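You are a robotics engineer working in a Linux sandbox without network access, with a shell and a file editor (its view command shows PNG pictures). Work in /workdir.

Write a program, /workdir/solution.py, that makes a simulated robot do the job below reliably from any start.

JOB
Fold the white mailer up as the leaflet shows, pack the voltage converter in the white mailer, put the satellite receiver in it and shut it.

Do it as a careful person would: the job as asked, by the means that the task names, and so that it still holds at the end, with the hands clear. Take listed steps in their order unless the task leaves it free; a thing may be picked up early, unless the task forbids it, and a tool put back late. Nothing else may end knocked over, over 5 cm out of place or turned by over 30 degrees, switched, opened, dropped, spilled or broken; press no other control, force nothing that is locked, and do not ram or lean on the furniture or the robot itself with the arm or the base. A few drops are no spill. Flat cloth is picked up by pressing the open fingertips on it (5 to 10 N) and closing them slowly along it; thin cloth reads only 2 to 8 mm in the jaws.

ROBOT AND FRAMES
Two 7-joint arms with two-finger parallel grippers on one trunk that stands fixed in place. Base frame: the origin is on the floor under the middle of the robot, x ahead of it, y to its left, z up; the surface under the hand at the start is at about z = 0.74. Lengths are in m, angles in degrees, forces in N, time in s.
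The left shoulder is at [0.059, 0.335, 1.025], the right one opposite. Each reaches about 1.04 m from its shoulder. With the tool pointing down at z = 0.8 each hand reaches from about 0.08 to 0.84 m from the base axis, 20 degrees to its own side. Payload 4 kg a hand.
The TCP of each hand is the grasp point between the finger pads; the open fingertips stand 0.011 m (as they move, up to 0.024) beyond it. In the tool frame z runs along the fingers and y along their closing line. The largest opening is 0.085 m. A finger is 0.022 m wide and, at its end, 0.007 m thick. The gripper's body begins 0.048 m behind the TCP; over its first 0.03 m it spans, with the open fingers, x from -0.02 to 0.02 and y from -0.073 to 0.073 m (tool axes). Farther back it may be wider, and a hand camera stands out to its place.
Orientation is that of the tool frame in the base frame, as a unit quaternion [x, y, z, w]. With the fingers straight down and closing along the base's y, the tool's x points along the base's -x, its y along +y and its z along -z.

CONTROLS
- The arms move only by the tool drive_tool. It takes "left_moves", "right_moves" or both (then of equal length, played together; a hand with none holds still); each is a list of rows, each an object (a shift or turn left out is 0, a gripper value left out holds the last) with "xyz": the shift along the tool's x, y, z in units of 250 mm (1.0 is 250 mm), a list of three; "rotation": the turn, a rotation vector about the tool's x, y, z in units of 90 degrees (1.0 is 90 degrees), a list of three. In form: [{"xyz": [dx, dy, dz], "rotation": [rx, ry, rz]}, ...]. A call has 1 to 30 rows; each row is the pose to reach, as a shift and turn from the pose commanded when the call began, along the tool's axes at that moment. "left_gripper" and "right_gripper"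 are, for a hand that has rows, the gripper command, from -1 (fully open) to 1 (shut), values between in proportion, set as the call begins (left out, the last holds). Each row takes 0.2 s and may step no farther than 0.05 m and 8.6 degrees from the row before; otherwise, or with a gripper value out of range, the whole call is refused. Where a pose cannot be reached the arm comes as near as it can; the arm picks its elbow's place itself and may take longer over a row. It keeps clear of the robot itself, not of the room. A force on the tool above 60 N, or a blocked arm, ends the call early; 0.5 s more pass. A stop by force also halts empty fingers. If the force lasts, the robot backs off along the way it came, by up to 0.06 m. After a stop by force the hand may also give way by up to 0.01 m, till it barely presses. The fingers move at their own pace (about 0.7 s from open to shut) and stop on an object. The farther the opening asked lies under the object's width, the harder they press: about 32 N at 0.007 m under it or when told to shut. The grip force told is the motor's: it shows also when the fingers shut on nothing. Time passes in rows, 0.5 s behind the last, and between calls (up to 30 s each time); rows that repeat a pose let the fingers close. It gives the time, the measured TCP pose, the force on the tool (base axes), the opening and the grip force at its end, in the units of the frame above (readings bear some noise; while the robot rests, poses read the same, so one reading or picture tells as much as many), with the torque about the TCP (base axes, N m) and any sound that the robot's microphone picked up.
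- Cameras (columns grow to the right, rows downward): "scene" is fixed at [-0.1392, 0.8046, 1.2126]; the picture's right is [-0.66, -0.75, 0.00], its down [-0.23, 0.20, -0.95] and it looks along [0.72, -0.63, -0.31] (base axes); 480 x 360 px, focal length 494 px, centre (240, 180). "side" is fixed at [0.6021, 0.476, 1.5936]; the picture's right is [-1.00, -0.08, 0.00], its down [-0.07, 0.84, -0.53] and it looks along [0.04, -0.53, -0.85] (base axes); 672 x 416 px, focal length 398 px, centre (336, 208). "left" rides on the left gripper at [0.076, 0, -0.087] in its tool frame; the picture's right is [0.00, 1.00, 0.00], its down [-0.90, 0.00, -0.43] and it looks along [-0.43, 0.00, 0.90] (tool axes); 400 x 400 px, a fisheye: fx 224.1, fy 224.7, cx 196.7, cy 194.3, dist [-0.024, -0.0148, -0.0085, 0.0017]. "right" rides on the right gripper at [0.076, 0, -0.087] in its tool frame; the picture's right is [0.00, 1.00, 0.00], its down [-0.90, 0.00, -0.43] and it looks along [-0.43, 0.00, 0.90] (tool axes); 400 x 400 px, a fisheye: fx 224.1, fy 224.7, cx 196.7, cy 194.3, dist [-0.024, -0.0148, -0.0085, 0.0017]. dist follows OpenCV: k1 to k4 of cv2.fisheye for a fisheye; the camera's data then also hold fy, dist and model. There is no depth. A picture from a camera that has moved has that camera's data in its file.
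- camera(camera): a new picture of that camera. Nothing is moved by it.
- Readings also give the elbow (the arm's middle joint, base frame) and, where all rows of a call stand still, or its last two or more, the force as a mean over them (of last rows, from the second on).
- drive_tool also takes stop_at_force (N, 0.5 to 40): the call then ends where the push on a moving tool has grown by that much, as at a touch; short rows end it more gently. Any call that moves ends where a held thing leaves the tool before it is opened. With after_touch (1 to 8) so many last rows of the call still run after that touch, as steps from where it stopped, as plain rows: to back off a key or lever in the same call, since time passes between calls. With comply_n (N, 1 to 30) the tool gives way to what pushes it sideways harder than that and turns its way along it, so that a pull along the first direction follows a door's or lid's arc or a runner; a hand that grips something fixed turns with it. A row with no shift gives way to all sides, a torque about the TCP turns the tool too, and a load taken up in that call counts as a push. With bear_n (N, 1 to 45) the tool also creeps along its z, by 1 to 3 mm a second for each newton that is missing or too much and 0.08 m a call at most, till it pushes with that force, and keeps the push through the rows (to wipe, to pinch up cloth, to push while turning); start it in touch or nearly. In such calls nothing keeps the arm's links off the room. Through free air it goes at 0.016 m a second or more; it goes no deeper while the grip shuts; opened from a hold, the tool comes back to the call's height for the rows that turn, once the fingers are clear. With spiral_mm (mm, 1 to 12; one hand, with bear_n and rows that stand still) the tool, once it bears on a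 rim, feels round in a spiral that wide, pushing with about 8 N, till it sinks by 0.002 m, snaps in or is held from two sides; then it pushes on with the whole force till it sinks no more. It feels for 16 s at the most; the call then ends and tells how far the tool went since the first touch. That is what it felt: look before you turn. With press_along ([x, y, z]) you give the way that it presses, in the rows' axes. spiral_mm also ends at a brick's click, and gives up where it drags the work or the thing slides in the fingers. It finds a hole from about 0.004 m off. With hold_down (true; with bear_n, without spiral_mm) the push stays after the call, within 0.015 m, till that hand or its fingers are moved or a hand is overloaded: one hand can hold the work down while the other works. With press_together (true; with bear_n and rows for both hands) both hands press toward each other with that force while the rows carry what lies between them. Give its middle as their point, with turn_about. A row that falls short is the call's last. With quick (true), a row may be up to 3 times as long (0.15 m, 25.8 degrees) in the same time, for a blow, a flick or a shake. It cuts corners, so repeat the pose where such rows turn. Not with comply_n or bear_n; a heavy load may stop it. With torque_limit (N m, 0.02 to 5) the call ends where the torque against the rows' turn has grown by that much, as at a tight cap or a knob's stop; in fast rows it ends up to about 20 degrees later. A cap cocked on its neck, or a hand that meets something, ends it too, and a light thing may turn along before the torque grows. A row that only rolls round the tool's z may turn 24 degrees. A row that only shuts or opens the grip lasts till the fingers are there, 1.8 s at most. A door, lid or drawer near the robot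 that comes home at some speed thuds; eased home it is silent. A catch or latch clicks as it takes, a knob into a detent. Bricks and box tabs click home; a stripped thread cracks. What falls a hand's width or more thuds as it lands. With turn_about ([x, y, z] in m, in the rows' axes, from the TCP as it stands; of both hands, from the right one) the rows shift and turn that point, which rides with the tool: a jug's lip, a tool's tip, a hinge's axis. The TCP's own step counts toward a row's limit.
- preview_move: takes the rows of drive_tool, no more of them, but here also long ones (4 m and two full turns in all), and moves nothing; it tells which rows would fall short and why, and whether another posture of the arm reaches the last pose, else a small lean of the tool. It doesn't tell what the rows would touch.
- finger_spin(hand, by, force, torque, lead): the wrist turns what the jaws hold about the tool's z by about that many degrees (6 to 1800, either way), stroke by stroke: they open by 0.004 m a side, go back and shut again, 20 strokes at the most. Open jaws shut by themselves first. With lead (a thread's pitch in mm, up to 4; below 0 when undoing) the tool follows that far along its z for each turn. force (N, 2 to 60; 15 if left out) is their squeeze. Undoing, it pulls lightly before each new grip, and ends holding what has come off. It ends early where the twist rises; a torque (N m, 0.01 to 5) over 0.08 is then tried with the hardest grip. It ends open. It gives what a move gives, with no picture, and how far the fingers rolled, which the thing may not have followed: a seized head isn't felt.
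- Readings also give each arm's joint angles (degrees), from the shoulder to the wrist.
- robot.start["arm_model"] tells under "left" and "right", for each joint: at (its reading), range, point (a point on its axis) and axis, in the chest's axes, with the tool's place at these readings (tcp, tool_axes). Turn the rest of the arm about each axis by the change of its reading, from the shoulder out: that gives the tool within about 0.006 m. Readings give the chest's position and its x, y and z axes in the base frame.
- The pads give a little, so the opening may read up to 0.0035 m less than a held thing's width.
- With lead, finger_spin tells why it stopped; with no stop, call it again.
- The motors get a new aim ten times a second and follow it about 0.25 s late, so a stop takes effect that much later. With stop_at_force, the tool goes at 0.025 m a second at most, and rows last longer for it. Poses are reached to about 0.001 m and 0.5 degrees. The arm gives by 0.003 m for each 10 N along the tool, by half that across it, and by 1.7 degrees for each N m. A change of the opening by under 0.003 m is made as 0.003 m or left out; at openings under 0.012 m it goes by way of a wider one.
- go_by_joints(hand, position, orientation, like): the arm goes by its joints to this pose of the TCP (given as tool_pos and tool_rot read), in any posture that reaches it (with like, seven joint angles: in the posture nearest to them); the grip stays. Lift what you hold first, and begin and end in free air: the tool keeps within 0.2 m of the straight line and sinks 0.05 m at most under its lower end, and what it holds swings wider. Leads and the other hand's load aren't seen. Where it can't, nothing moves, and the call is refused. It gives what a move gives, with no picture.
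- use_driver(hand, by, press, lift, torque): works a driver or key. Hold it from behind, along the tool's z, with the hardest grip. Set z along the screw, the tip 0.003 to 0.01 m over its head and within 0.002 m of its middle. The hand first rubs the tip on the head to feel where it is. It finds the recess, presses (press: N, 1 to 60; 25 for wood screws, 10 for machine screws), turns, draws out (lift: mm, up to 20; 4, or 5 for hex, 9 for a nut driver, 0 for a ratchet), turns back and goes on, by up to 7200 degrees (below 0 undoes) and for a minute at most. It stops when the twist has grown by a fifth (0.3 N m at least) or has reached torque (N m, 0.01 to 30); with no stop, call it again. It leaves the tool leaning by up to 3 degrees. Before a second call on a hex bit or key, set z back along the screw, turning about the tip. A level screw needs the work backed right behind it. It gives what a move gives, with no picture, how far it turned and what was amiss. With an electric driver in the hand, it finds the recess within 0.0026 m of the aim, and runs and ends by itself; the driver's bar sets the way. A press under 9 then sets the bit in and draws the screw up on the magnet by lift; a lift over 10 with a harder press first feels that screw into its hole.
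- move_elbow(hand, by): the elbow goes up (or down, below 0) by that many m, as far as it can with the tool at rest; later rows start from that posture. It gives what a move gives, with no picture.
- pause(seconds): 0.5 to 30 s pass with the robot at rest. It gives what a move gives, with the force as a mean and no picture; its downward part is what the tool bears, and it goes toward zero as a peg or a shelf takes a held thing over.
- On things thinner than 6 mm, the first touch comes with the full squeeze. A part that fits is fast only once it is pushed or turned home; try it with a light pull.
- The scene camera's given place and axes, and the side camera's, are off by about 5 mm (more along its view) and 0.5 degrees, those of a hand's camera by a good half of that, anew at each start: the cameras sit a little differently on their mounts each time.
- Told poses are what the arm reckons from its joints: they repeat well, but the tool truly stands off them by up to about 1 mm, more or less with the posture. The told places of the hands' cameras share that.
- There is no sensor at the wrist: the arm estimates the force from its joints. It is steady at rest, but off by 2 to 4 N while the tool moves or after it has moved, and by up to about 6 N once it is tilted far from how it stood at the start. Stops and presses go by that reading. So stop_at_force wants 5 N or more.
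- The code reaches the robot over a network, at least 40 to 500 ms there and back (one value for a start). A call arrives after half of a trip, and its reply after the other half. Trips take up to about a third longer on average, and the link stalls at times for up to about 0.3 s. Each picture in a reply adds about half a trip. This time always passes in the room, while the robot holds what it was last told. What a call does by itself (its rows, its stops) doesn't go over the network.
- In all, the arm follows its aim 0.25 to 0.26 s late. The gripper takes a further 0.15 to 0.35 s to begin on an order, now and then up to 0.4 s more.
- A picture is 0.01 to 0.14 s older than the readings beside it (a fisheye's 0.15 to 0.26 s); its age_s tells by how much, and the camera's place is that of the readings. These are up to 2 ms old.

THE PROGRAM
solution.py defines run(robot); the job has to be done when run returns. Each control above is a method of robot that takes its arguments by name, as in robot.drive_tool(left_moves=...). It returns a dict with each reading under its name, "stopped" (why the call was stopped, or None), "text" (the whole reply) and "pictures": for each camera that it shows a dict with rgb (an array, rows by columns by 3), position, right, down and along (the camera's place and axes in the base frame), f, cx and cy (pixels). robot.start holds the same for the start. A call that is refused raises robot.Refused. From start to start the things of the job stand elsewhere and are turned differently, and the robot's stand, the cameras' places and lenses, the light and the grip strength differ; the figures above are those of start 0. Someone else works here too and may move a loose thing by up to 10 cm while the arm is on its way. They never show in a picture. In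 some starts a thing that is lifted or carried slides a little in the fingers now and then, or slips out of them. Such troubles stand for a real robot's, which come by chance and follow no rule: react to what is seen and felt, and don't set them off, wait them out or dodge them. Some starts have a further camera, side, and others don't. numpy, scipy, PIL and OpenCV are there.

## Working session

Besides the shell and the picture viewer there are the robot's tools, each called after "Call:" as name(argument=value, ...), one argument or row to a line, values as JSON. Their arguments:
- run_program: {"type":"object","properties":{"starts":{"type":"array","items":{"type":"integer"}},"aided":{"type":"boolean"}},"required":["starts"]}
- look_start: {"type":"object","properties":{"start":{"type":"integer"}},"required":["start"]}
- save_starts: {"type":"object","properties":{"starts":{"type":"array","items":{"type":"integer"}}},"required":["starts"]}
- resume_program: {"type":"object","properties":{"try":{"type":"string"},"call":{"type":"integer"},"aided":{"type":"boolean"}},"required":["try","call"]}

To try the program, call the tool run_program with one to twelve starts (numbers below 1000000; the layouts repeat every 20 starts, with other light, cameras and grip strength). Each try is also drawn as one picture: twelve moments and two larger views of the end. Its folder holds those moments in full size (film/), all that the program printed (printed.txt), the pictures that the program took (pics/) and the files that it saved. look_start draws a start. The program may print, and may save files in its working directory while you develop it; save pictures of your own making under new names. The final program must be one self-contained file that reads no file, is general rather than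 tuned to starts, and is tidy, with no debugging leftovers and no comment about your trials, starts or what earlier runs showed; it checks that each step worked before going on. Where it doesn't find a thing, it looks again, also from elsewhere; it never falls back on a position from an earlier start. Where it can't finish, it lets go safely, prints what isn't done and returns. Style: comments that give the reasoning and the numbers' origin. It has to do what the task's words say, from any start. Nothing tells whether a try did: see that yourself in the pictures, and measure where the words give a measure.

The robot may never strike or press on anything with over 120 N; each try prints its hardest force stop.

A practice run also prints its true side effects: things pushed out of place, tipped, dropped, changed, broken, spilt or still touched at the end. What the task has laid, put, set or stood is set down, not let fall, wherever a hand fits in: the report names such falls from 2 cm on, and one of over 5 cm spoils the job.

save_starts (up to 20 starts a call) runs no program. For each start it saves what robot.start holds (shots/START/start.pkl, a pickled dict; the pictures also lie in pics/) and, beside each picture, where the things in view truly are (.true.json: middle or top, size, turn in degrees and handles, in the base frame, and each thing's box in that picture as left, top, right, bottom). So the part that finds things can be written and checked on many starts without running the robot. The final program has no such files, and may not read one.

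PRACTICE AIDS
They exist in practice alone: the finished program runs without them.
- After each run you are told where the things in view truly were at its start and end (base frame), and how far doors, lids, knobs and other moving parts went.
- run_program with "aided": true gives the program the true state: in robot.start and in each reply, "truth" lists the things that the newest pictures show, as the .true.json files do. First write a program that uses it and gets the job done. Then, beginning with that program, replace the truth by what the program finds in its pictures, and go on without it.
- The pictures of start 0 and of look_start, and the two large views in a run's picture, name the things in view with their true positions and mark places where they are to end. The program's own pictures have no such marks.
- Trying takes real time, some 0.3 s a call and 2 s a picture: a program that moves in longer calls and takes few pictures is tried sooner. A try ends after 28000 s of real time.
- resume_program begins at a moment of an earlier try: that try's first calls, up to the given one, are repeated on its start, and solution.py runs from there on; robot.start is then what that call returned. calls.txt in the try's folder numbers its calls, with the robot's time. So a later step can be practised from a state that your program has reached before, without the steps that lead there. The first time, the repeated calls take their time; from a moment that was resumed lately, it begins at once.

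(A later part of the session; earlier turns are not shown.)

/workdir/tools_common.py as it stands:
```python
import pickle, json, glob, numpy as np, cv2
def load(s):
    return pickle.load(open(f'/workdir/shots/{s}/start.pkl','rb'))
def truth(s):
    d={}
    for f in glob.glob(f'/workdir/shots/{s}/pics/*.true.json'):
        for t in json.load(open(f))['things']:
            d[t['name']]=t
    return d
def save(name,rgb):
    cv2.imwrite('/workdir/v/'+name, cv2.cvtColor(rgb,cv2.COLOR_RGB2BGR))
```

View /workdir/v/all0.png

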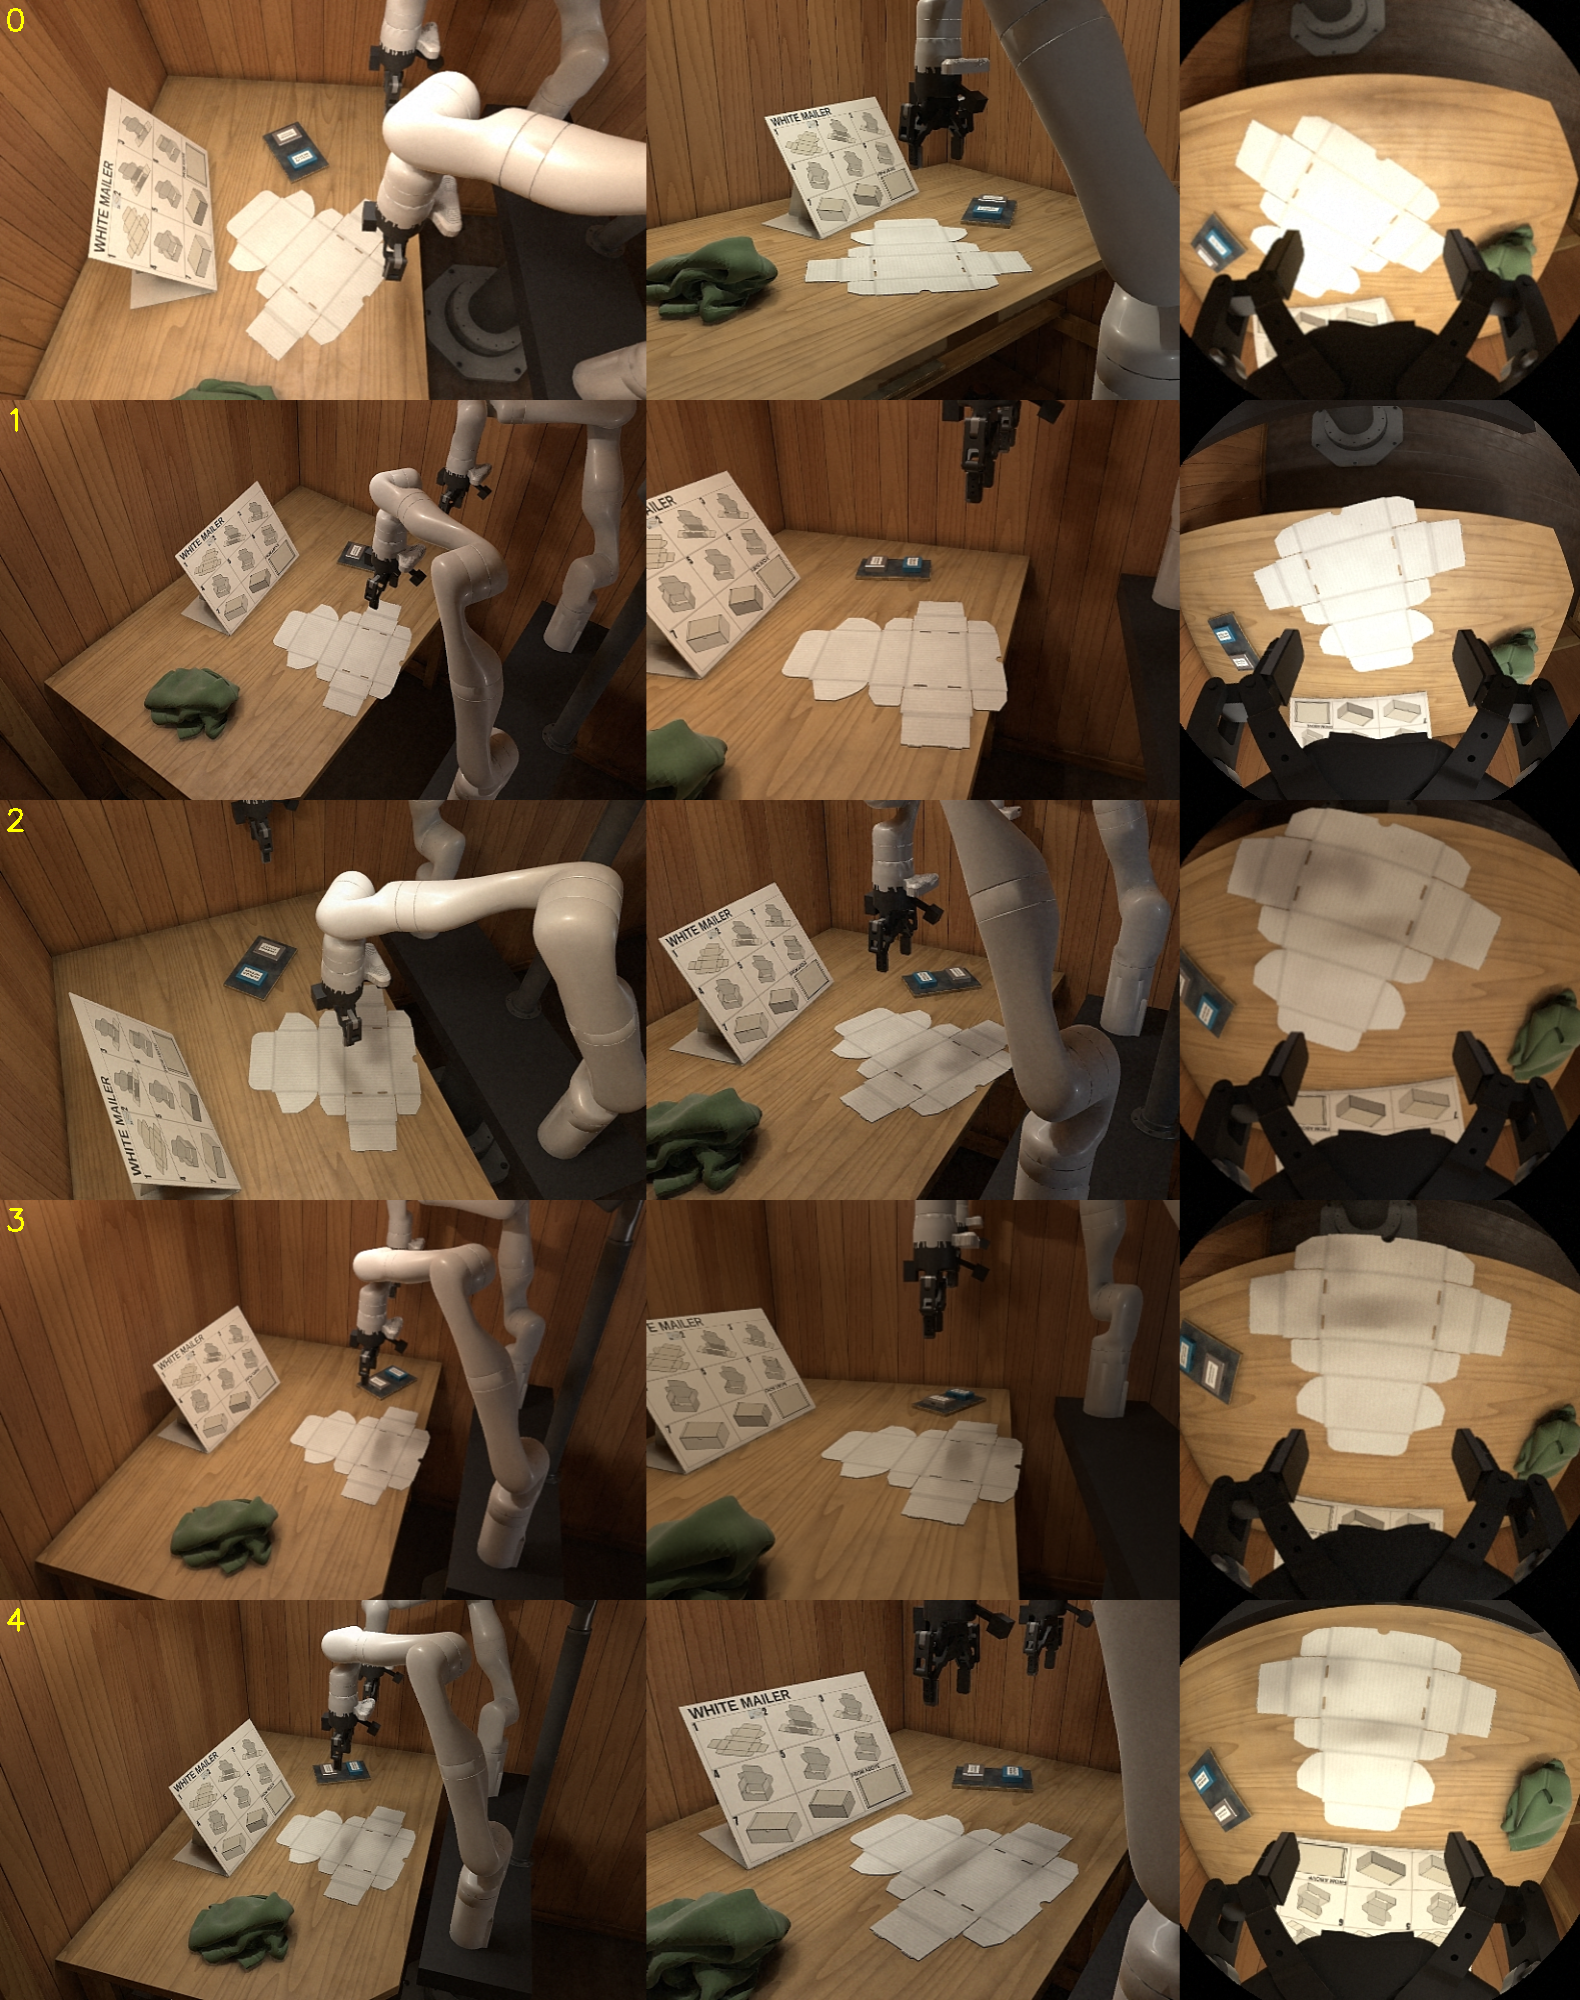

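View /workdir/v/all1.png

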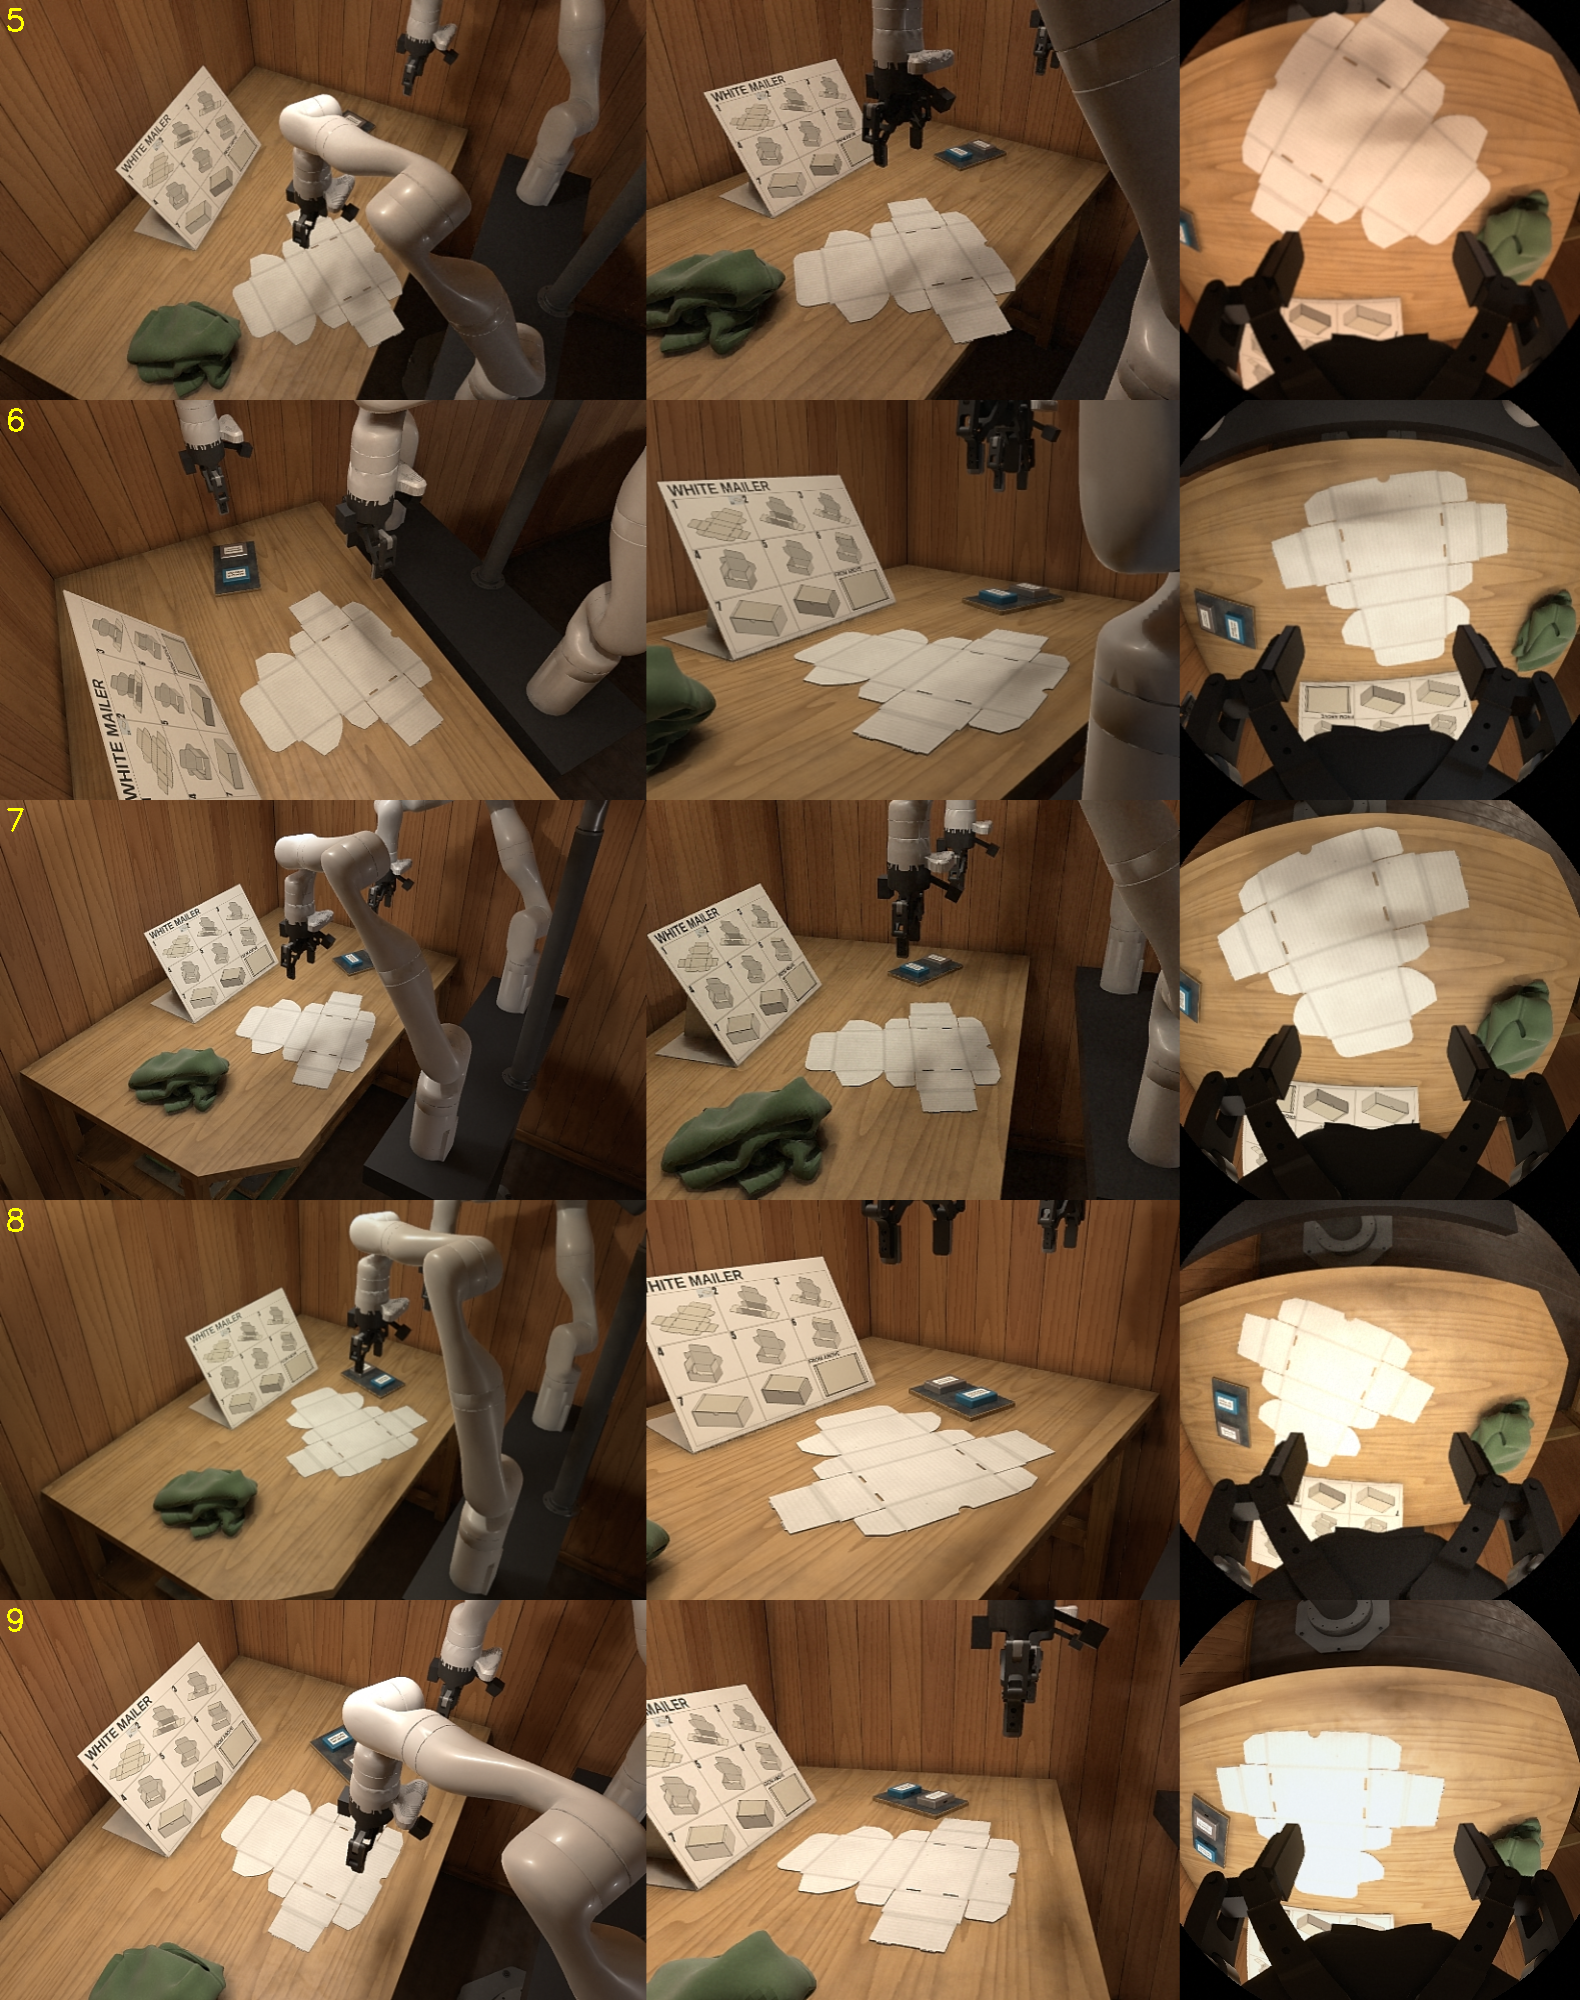

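View /workdir/v/all2.png

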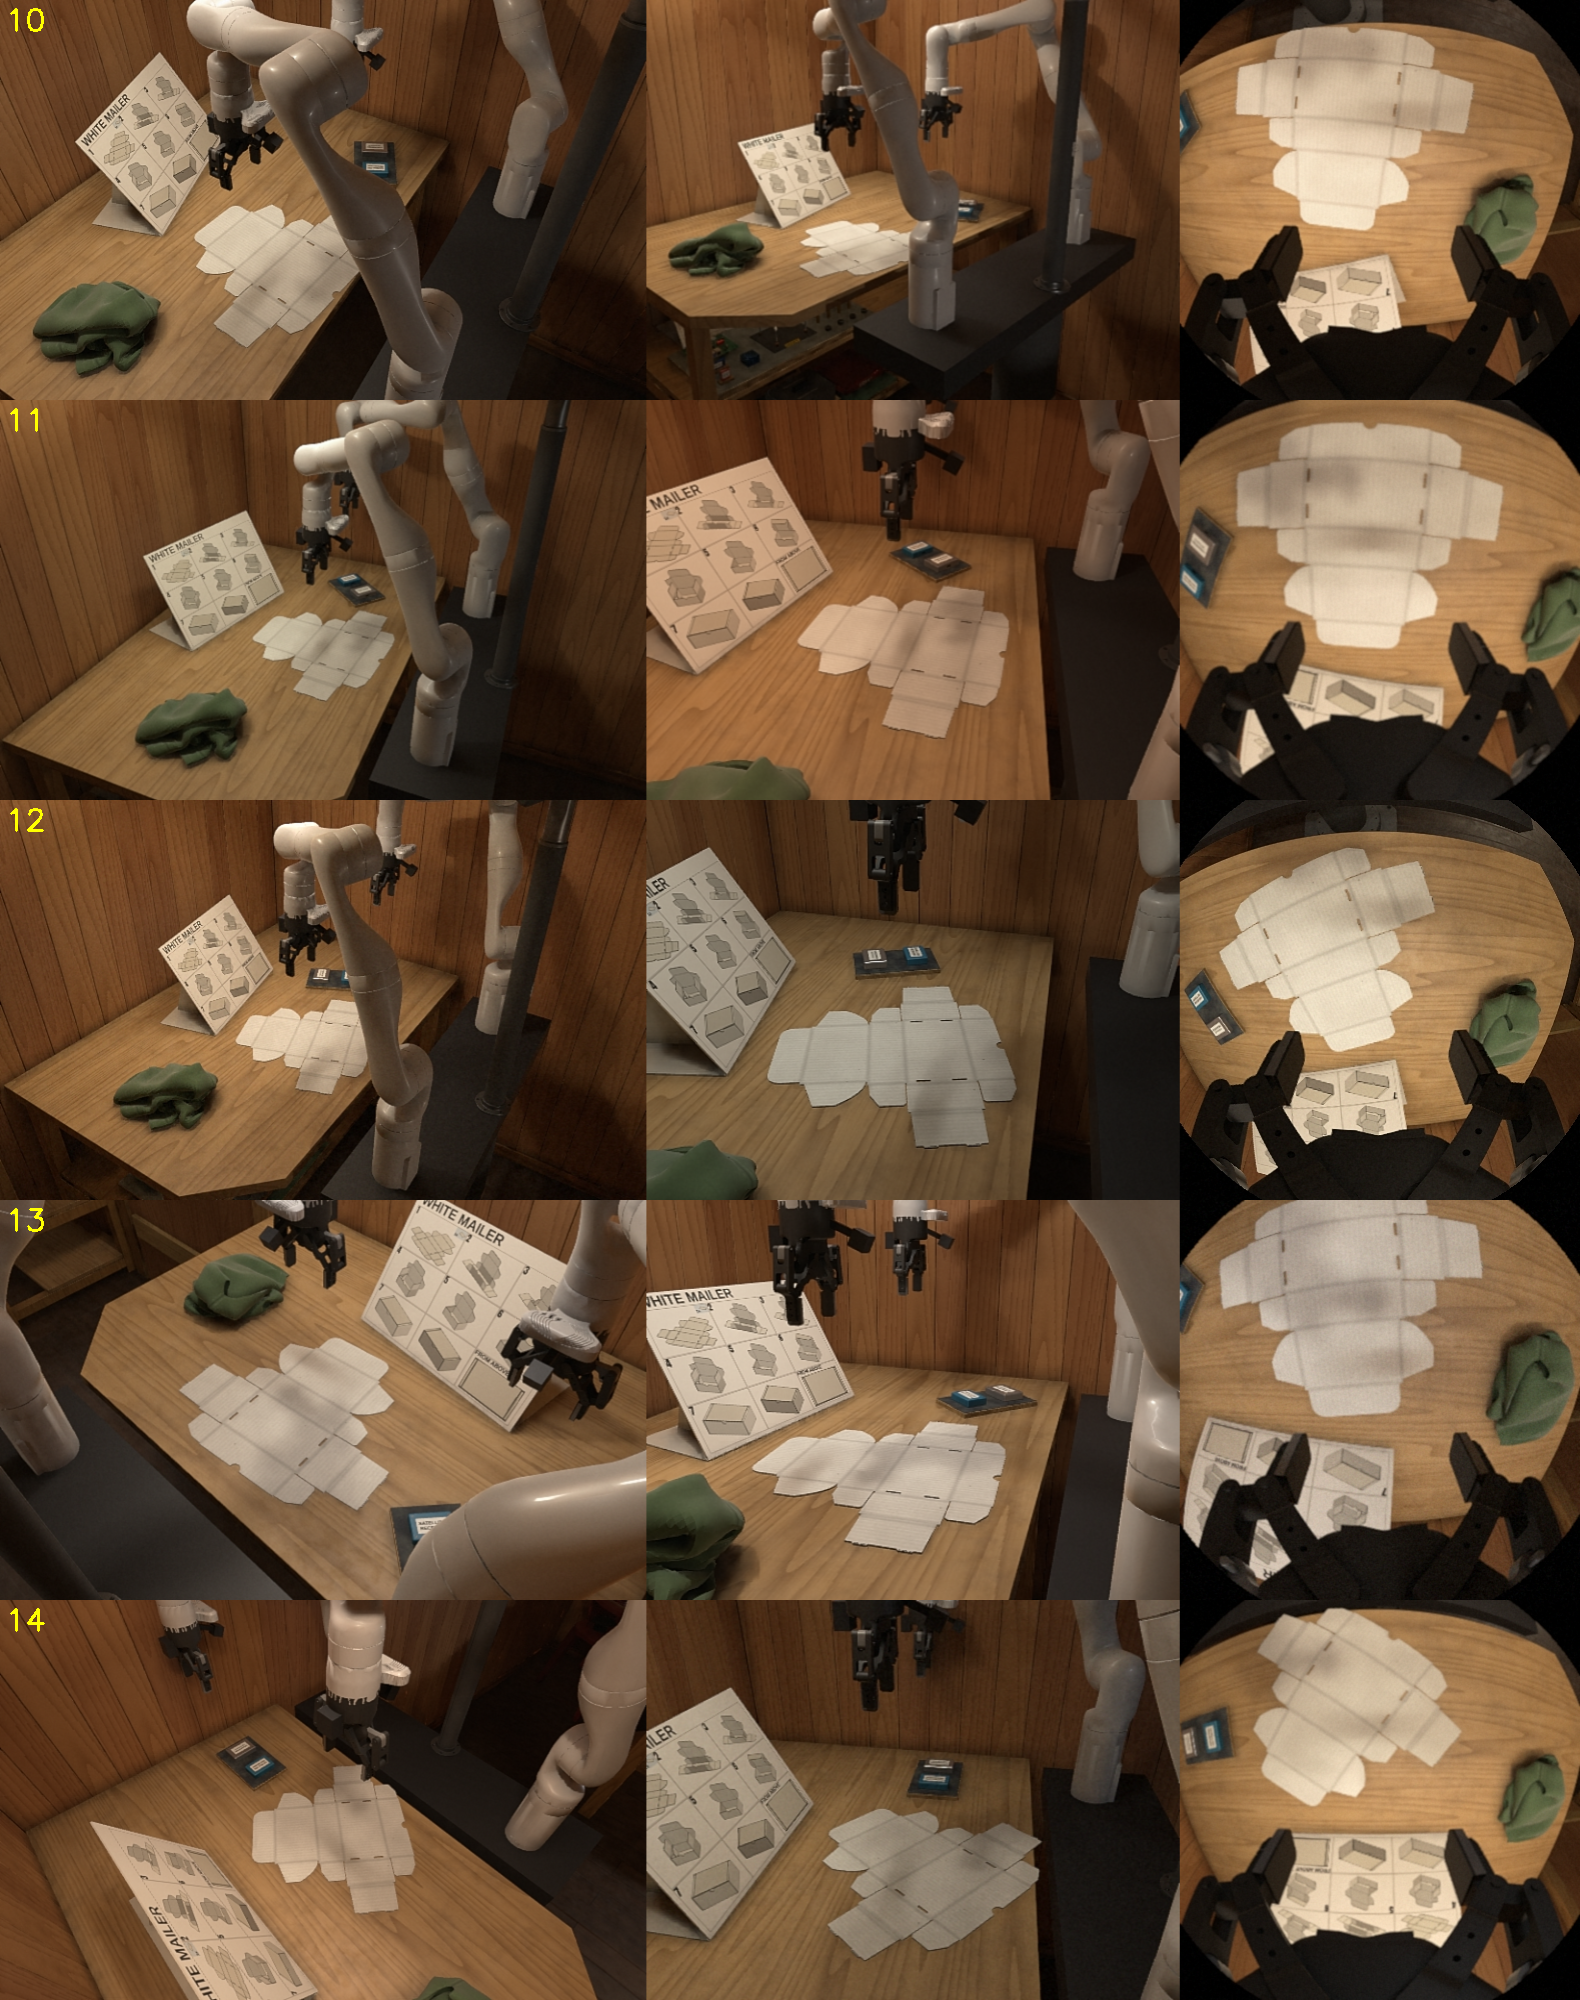

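View /workdir/v/all3.png

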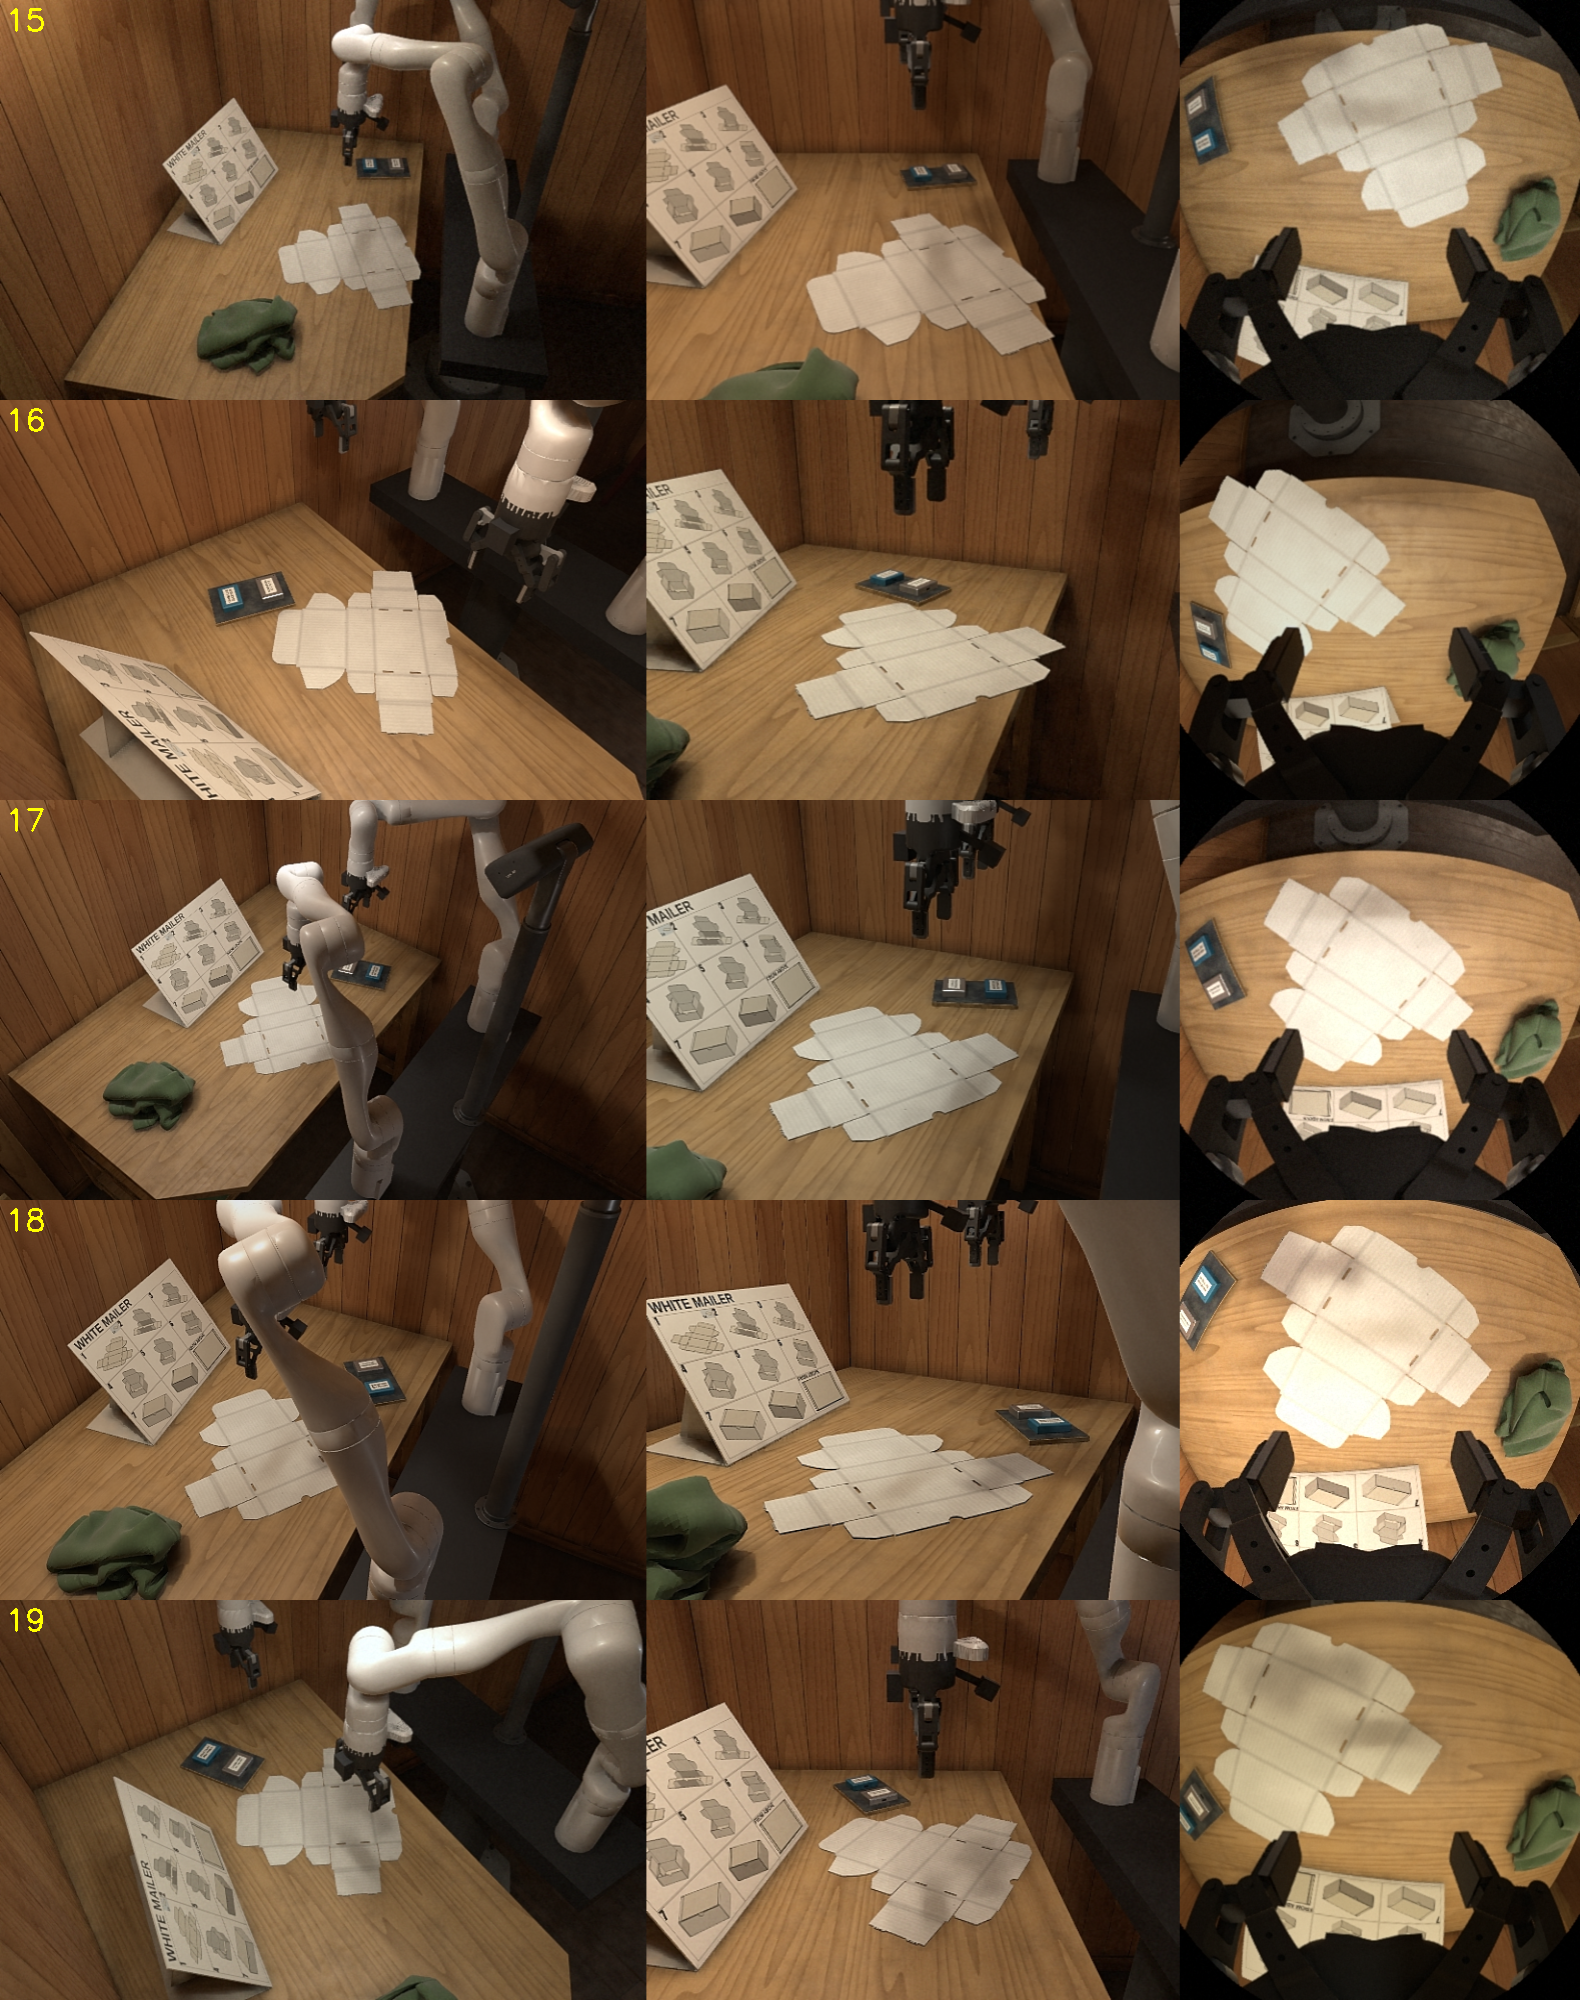

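```bash
cd /workdir; cat > geo.py <<'E'
from tools_common import *
from collections import defaultdict
acc=defaultdict(list)
poses={}
for i in range(20):
    t=truth(i); m=t['white mailer']
    c=np.array(m['centre']); 
    # refine yaw from left/right wall tops
    a=t.get('white mailer right outer wall'); b=t.get('white mailer left outer wall')
    y=np.radians(m['yaw'])
    if a and b:
        d=np.array(a['centre'])-np.array(b['centre']); y=np.arctan2(d[1],d[0])
    poses[i]=(c[0],c[1],y)
    R=np.array([[np.cos(y),-np.sin(y),0],[np.sin(y),np.cos(y),0],[0,0,1]])
    for n,v in t.items():
        if 'moves' in v:
            h=v.get('handles',[[np.nan]*3])[0]
            acc[n].append(np.r_[R.T@(np.array(v['centre'])-c),R.T@(np.array(v['pivot'])-c),R.T@np.array(v['axis']),R.T@(np.array(h)-c),v['shut_open']])
np.set_printoptions(precision=4,suppress=True,linewidth=200)
for n,v in sorted(acc.items()):
    print(f'{n:32s}',len(v),np.mean(v,0))
pickle.dump(poses,open('poses.pkl','wb'))
E
python3 geo.py
cat >> tools_common.py <<'E'
def project(p,P):
    d=P-np.asarray(p['position'])
    x=d@np.asarray(p['right']); y=d@np.asarray(p['down']); z=d@np.asarray(p['along'])
    if p.get('model')=='fisheye':
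        r=np.hypot(x,y); th=np.arctan2(r,z); k=p['dist']
        td=th*(1+k[0]*th**2+k[1]*th**4+k[2]*th**6+k[3]*th**8)
        s=td/np.maximum(r,1e-9)
        return np.stack([p['cx']+p['f']*x*s,p['cy']+p['fy']*y*s],-1)
    return np.stack([p['cx']+p['f']*x/z,p['cy']+p['f']*y/z],-1)
E
python3 -c "
from tools_common import *
poses=pickle.load(open('poses.pkl','rb'))
res=0.0004
U,V=np.meshgrid(np.arange(-0.26,0.26,res),np.arange(0.32,-0.14,-res))
acc=0
for i,c in [(6,'side'),(13,'side'),(16,'side'),(14,'side'),(11,'left'),(4,'left')]:
    x,y,a=poses[i]; p=load(i)['pictures'][c]
    P=np.stack([x+U*np.cos(a)-V*np.sin(a),y+U*np.sin(a)+V*np.cos(a),0*U+0.743],-1)
    uv=project(p,P).astype(np.float32)
    im=cv2.remap(p['rgb'],uv[...,0],uv[...,1],cv2.INTER_CUBIC)
    for k in range(-26,27,2):
        X=int((k*0.01+0.26)/res); cv2.line(im,(X,0),(X,12),(0,0,255),1); cv2.putText(im,str(k),(X-8,26),0,0.4,(0,0,255),1)
    for k in range(-14,33,2):
        Y=int((0.32-k*0.01)/res); cv2.line(im,(0,Y),(12,Y),(0,0,255),1); cv2.putText(im,str(k),(14,Y+4),0,0.4,(0,0,255),1)
    save(f'rect{i}.png',im)
"
```

```text
white mailer back wall           19 [ 0.0001  0.0847  0.      0.0001  0.054   0.      1.0003 -0.001   0.         nan     nan     nan 90.      0.    ]
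white mailer front wall          19 [-0.     -0.0842  0.      0.     -0.0539  0.     -1.0003  0.0009  0.         nan     nan     nan 90.      0.    ]
white mailer left back ear       19 [-0.1136  0.0832  0.     -0.0899  0.0854  0.      0.001   1.0005  0.     -0.1319  0.0794  0.     90.      0.    ]
white mailer left front ear      15 [-0.1138 -0.0829  0.     -0.0901 -0.0852  0.      0.0012  1.      0.     -0.132  -0.0792  0.     90.      0.    ]
white mailer left inner wall     11 [-0.1913  0.0003  0.     -0.161   0.0002  0.      0.0014  1.0004  0.     -0.2136  0.0002  0.     90.      0.    ]
white mailer left lid wing       12 [-0.1044  0.1679  0.     -0.0819  0.1659  0.      0.0009  1.0002  0.     -0.1258  0.1785  0.     90.      0.    ]
white mailer left outer wall     20 [-0.124   0.0001  0.     -0.0934  0.0001  0.      0.0009  1.0004  0.         nan     nan     nan 90.      0.    ]
white mailer left wall top       17 [-0.1577  0.0001  0.     -0.1543  0.0002  0.      0.0008  1.0005  0.         nan     nan     nan 90.      0.    ]
white mailer lid                 14 [ 0.      0.1674  0.      0.      0.115   0.      1.     -0.0009  0.         nan     nan     nan 90.      0.    ]
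white mailer right back ear      18 [ 0.1136  0.0831  0.      0.0899  0.0853  0.     -0.0009 -1.0003  0.      0.1318  0.0792  0.     90.      0.    ]
white mailer right front ear     9 [ 0.1135 -0.0831  0.      0.0897 -0.0851  0.     -0.0006 -1.0005  0.      0.1317 -0.0792  0.     90.      0.    ]
white mailer right inner wall    11 [ 0.1911  0.0001  0.      0.161   0.0002  0.     -0.0003 -1.0003  0.      0.2133 -0.0001  0.     90.      0.    ]
white mailer right lid wing      12 [ 0.1046  0.1676  0.      0.0822  0.1658  0.     -0.002  -1.0011  0.      0.1261  0.1784  0.     90.      0.    ]
white mailer right outer wall    14 [ 0.1239 -0.      0.      0.0934  0.0003  0.     -0.0006 -1.001   0.         nan     nan     nan 90.      0.    ]
white mailer right wall top      10 [ 0.1579  0.0001  0.      0.1544 -0.0001  0.      0.0002 -1.0009  0.         nan     nan     nan 90.      0.    ]
white mailer tuck flap           6 [ 0.0008  0.2467  0.      0.0006  0.2195  0.      1.0001 -0.0015  0.      0.0007  0.2659  0.     90.      0.    ]
```

View /workdir/v/rect6.png

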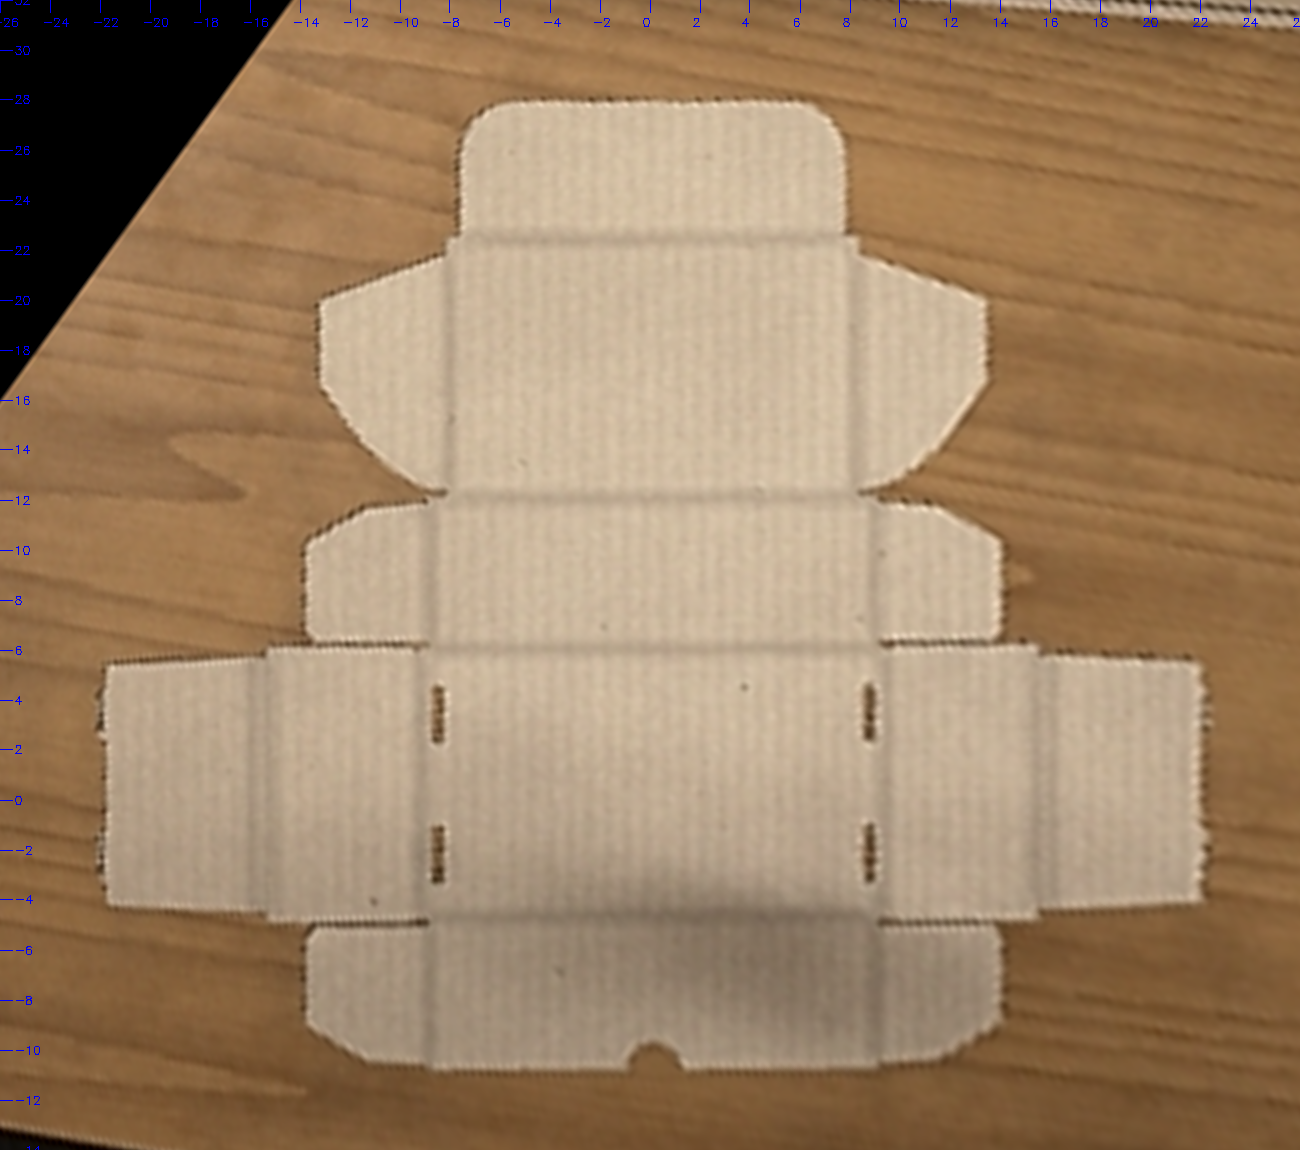

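```bash
cd /workdir; cat >> tools_common.py <<'E'
def ray(p,u,v):
    if p.get('model')=='fisheye':
        x=(u-p['cx'])/p['f']; y=(v-p['cy'])/p['fy']; td=np.hypot(x,y); th=td; k=p['dist']
        for _ in range(20):
            th=td/(1+k[0]*th**2+k[1]*th**4+k[2]*th**6+k[3]*th**8)
        s=np.sin(th)/max(td,1e-9); d=np.array([x*s,y*s,np.cos(th)])
    else:
        d=np.array([(u-p['cx'])/p['f'],(v-p['cy'])/p['f'],1])
    return d[0]*np.asarray(p['right'])+d[1]*np.asarray(p['down'])+d[2]*np.asarray(p['along'])
def onplane(p,u,v,z=0.74):
    d=ray(p,u,v); o=np.asarray(p['position']); return o+d*(z-o[2])/d[2]
E
python3 -c "
from tools_common import *
p=load(6)['pictures']['left']
print(onplane(p,120,283),onplane(p,288,280), onplane(p,200,38))
"; pip list 2>/dev/null | head -40
cat > lib.py <<'E'
import numpy as np, cv2, pickle
from scipy.spatial.transform import Rotation as Rot, Slerp
np.set_printoptions(precision=4,suppress=True,linewidth=200)
HANDS=('left','right')
def unit(v):
    v=np.asarray(v,float); return v/np.linalg.norm(v)
def frame(z,x):
    z=unit(z); x=np.asarray(x,float); x=unit(x-z*(x@z)); return np.stack([x,np.cross(z,x),z],1)
def rot(axis,deg):
    return Rot.from_rotvec(unit(axis)*np.radians(deg)).as_matrix()
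class Arms:
    def __init__(s,robot):
        s.r=robot; s.last=robot.start; s.cmd={}; s.n=0
        for h in HANDS: s.sync(h)
    def pose(s,h):
        return np.array(s.last[h+'_tool_pos']),Rot.from_quat(s.last[h+'_tool_rot']).as_matrix()
    def sync(s,h): s.cmd[h]=s.pose(h)
    def force(s,h): return np.array(s.last[h+'_ft_force'])
    def show(s,tag=''):
        L=s.last
        print(f"[{s.n}] {tag} t={L['time_s']} stop={L['stopped']}", *[f"\n     {h[0]} p={np.array(L[h+'_tool_pos'])} err={(np.array(L[h+'_tool_pos'])-s.cmd[h][0])*1000} F={L[h+'_ft_force']} w={L[h+'_grip_width']} q={L[h+'_joint angles']}" for h in HANDS])
        for l in L['text'].split('\n'):
            if not (l.startswith(('left_','right_','time_s','chest'))): print('     >',l)
    def path(s,paths,step=0.04,turn=8.0):
        n=max(len(p) for p in paths.values())
        cur={h:s.cmd[h] for h in paths}; out={h:[] for h in paths}
        for i in range(n):
            nxt={h:paths[h][min(i,len(paths[h])-1)] for h in paths}
            k=1
            for h in paths:
                k=max(k,int(np.ceil(np.linalg.norm(nxt[h][0]-cur[h][0])/step-1e-6)),int(np.ceil(np.degrees(Rot.from_matrix(cur[h][1].T@nxt[h][1]).magnitude())/turn-1e-6)))
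            for h in paths:
                rv=Rot.from_matrix(cur[h][1].T@nxt[h][1]).as_rotvec()
                for j in range(1,k+1):
                    out[h].append((cur[h][0]+(nxt[h][0]-cur[h][0])*j/k,cur[h][1]@Rot.from_rotvec(rv*j/k).as_matrix()))
            cur=nxt
        return out
    def rows(s,h,poses):
        p0,R0=s.cmd[h]
        return [{'xyz':(R0.T@(p-p0)/0.25).tolist(),'rotation':(Rot.from_matrix(R0.T@R).as_rotvec()/(np.pi/2)).tolist()} for p,R in poses]
    def move(s,left=None,right=None,step=0.04,turn=8.0,grip=None,**kw):
        paths={h:p for h,p in (('left',left),('right',right)) if p is not None}
        out=s.path(paths,step,turn); n=len(next(iter(out.values())))
        for a in range(0,n,30):
            args=dict(kw)
            for h in out:
                args[h+'_moves']=s.rows(h,out[h][a:a+30])
                if grip and h in grip and a==0: args[h+'_gripper']=1-2*grip[h]/0.085
            s.last=s.r.drive_tool(**args); s.n+=1
            if s.last['stopped'] or 'bear_n' in kw:
                for h in out: s.sync(h)
                if s.last['stopped']: return False
            else:
                for h in out: s.cmd[h]=out[h][a:a+30][-1]
        return True
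    def cam(s,name):
        r=s.r.camera(camera=name); s.n+=1
        s.truth=r.get('truth')
        return r['pictures'][name]
E
cat > exp.py <<'E'
def run(robot):
    A=Arms(robot)
    D=frame([0,0,-1],[-1,0,0])
    T=rot([0,1,0],-20)@D
    for y in (0.12,0.0):
      for x,z in ((0.66,0.93),(0.62,0.84)):
        A.move(left=[(np.array([x,y,z]),T)]); A.show('look'); A.cam('left')
    print(A.last.keys(), A.last['pictures'].keys() if A.last.get('pictures') else None)
    # left closed, seen by right camera
    A.move(left=[(np.array([0.45,0.05,0.95]),D)],grip={'left':0}); A.show('closed')
    Rr=frame([0,0.8,-0.6],[0,-0.6,-0.8])
    A.move(right=[(np.array([0.45,-0.15,1.02]),D)]); A.show()
    A.cam('scene'); A.cam('left')
    A.move(left=[(np.array([0.45,0.33,0.80]),D)]); A.show('over table')
    A.move(left=[(np.array([0.45,0.33,0.75]),D)],step=0.003,stop_at_force=6); A.show('touch')
    A.move(left=[A.cmd['left']]*2); A.show('rest')
    p,R=A.cmd['left']
    A.move(left=[(p+[0,0,0.01],R)]); A.show('up 10')
    A.cam('scene')
    print(A.truth)
E
cat lib.py exp.py > solution.py
```

```text
[ 0.73698582 -0.1673703   0.74      ] [0.73209943 0.27965119 0.74      ] [0.19491369 0.04149128 0.74      ]
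```

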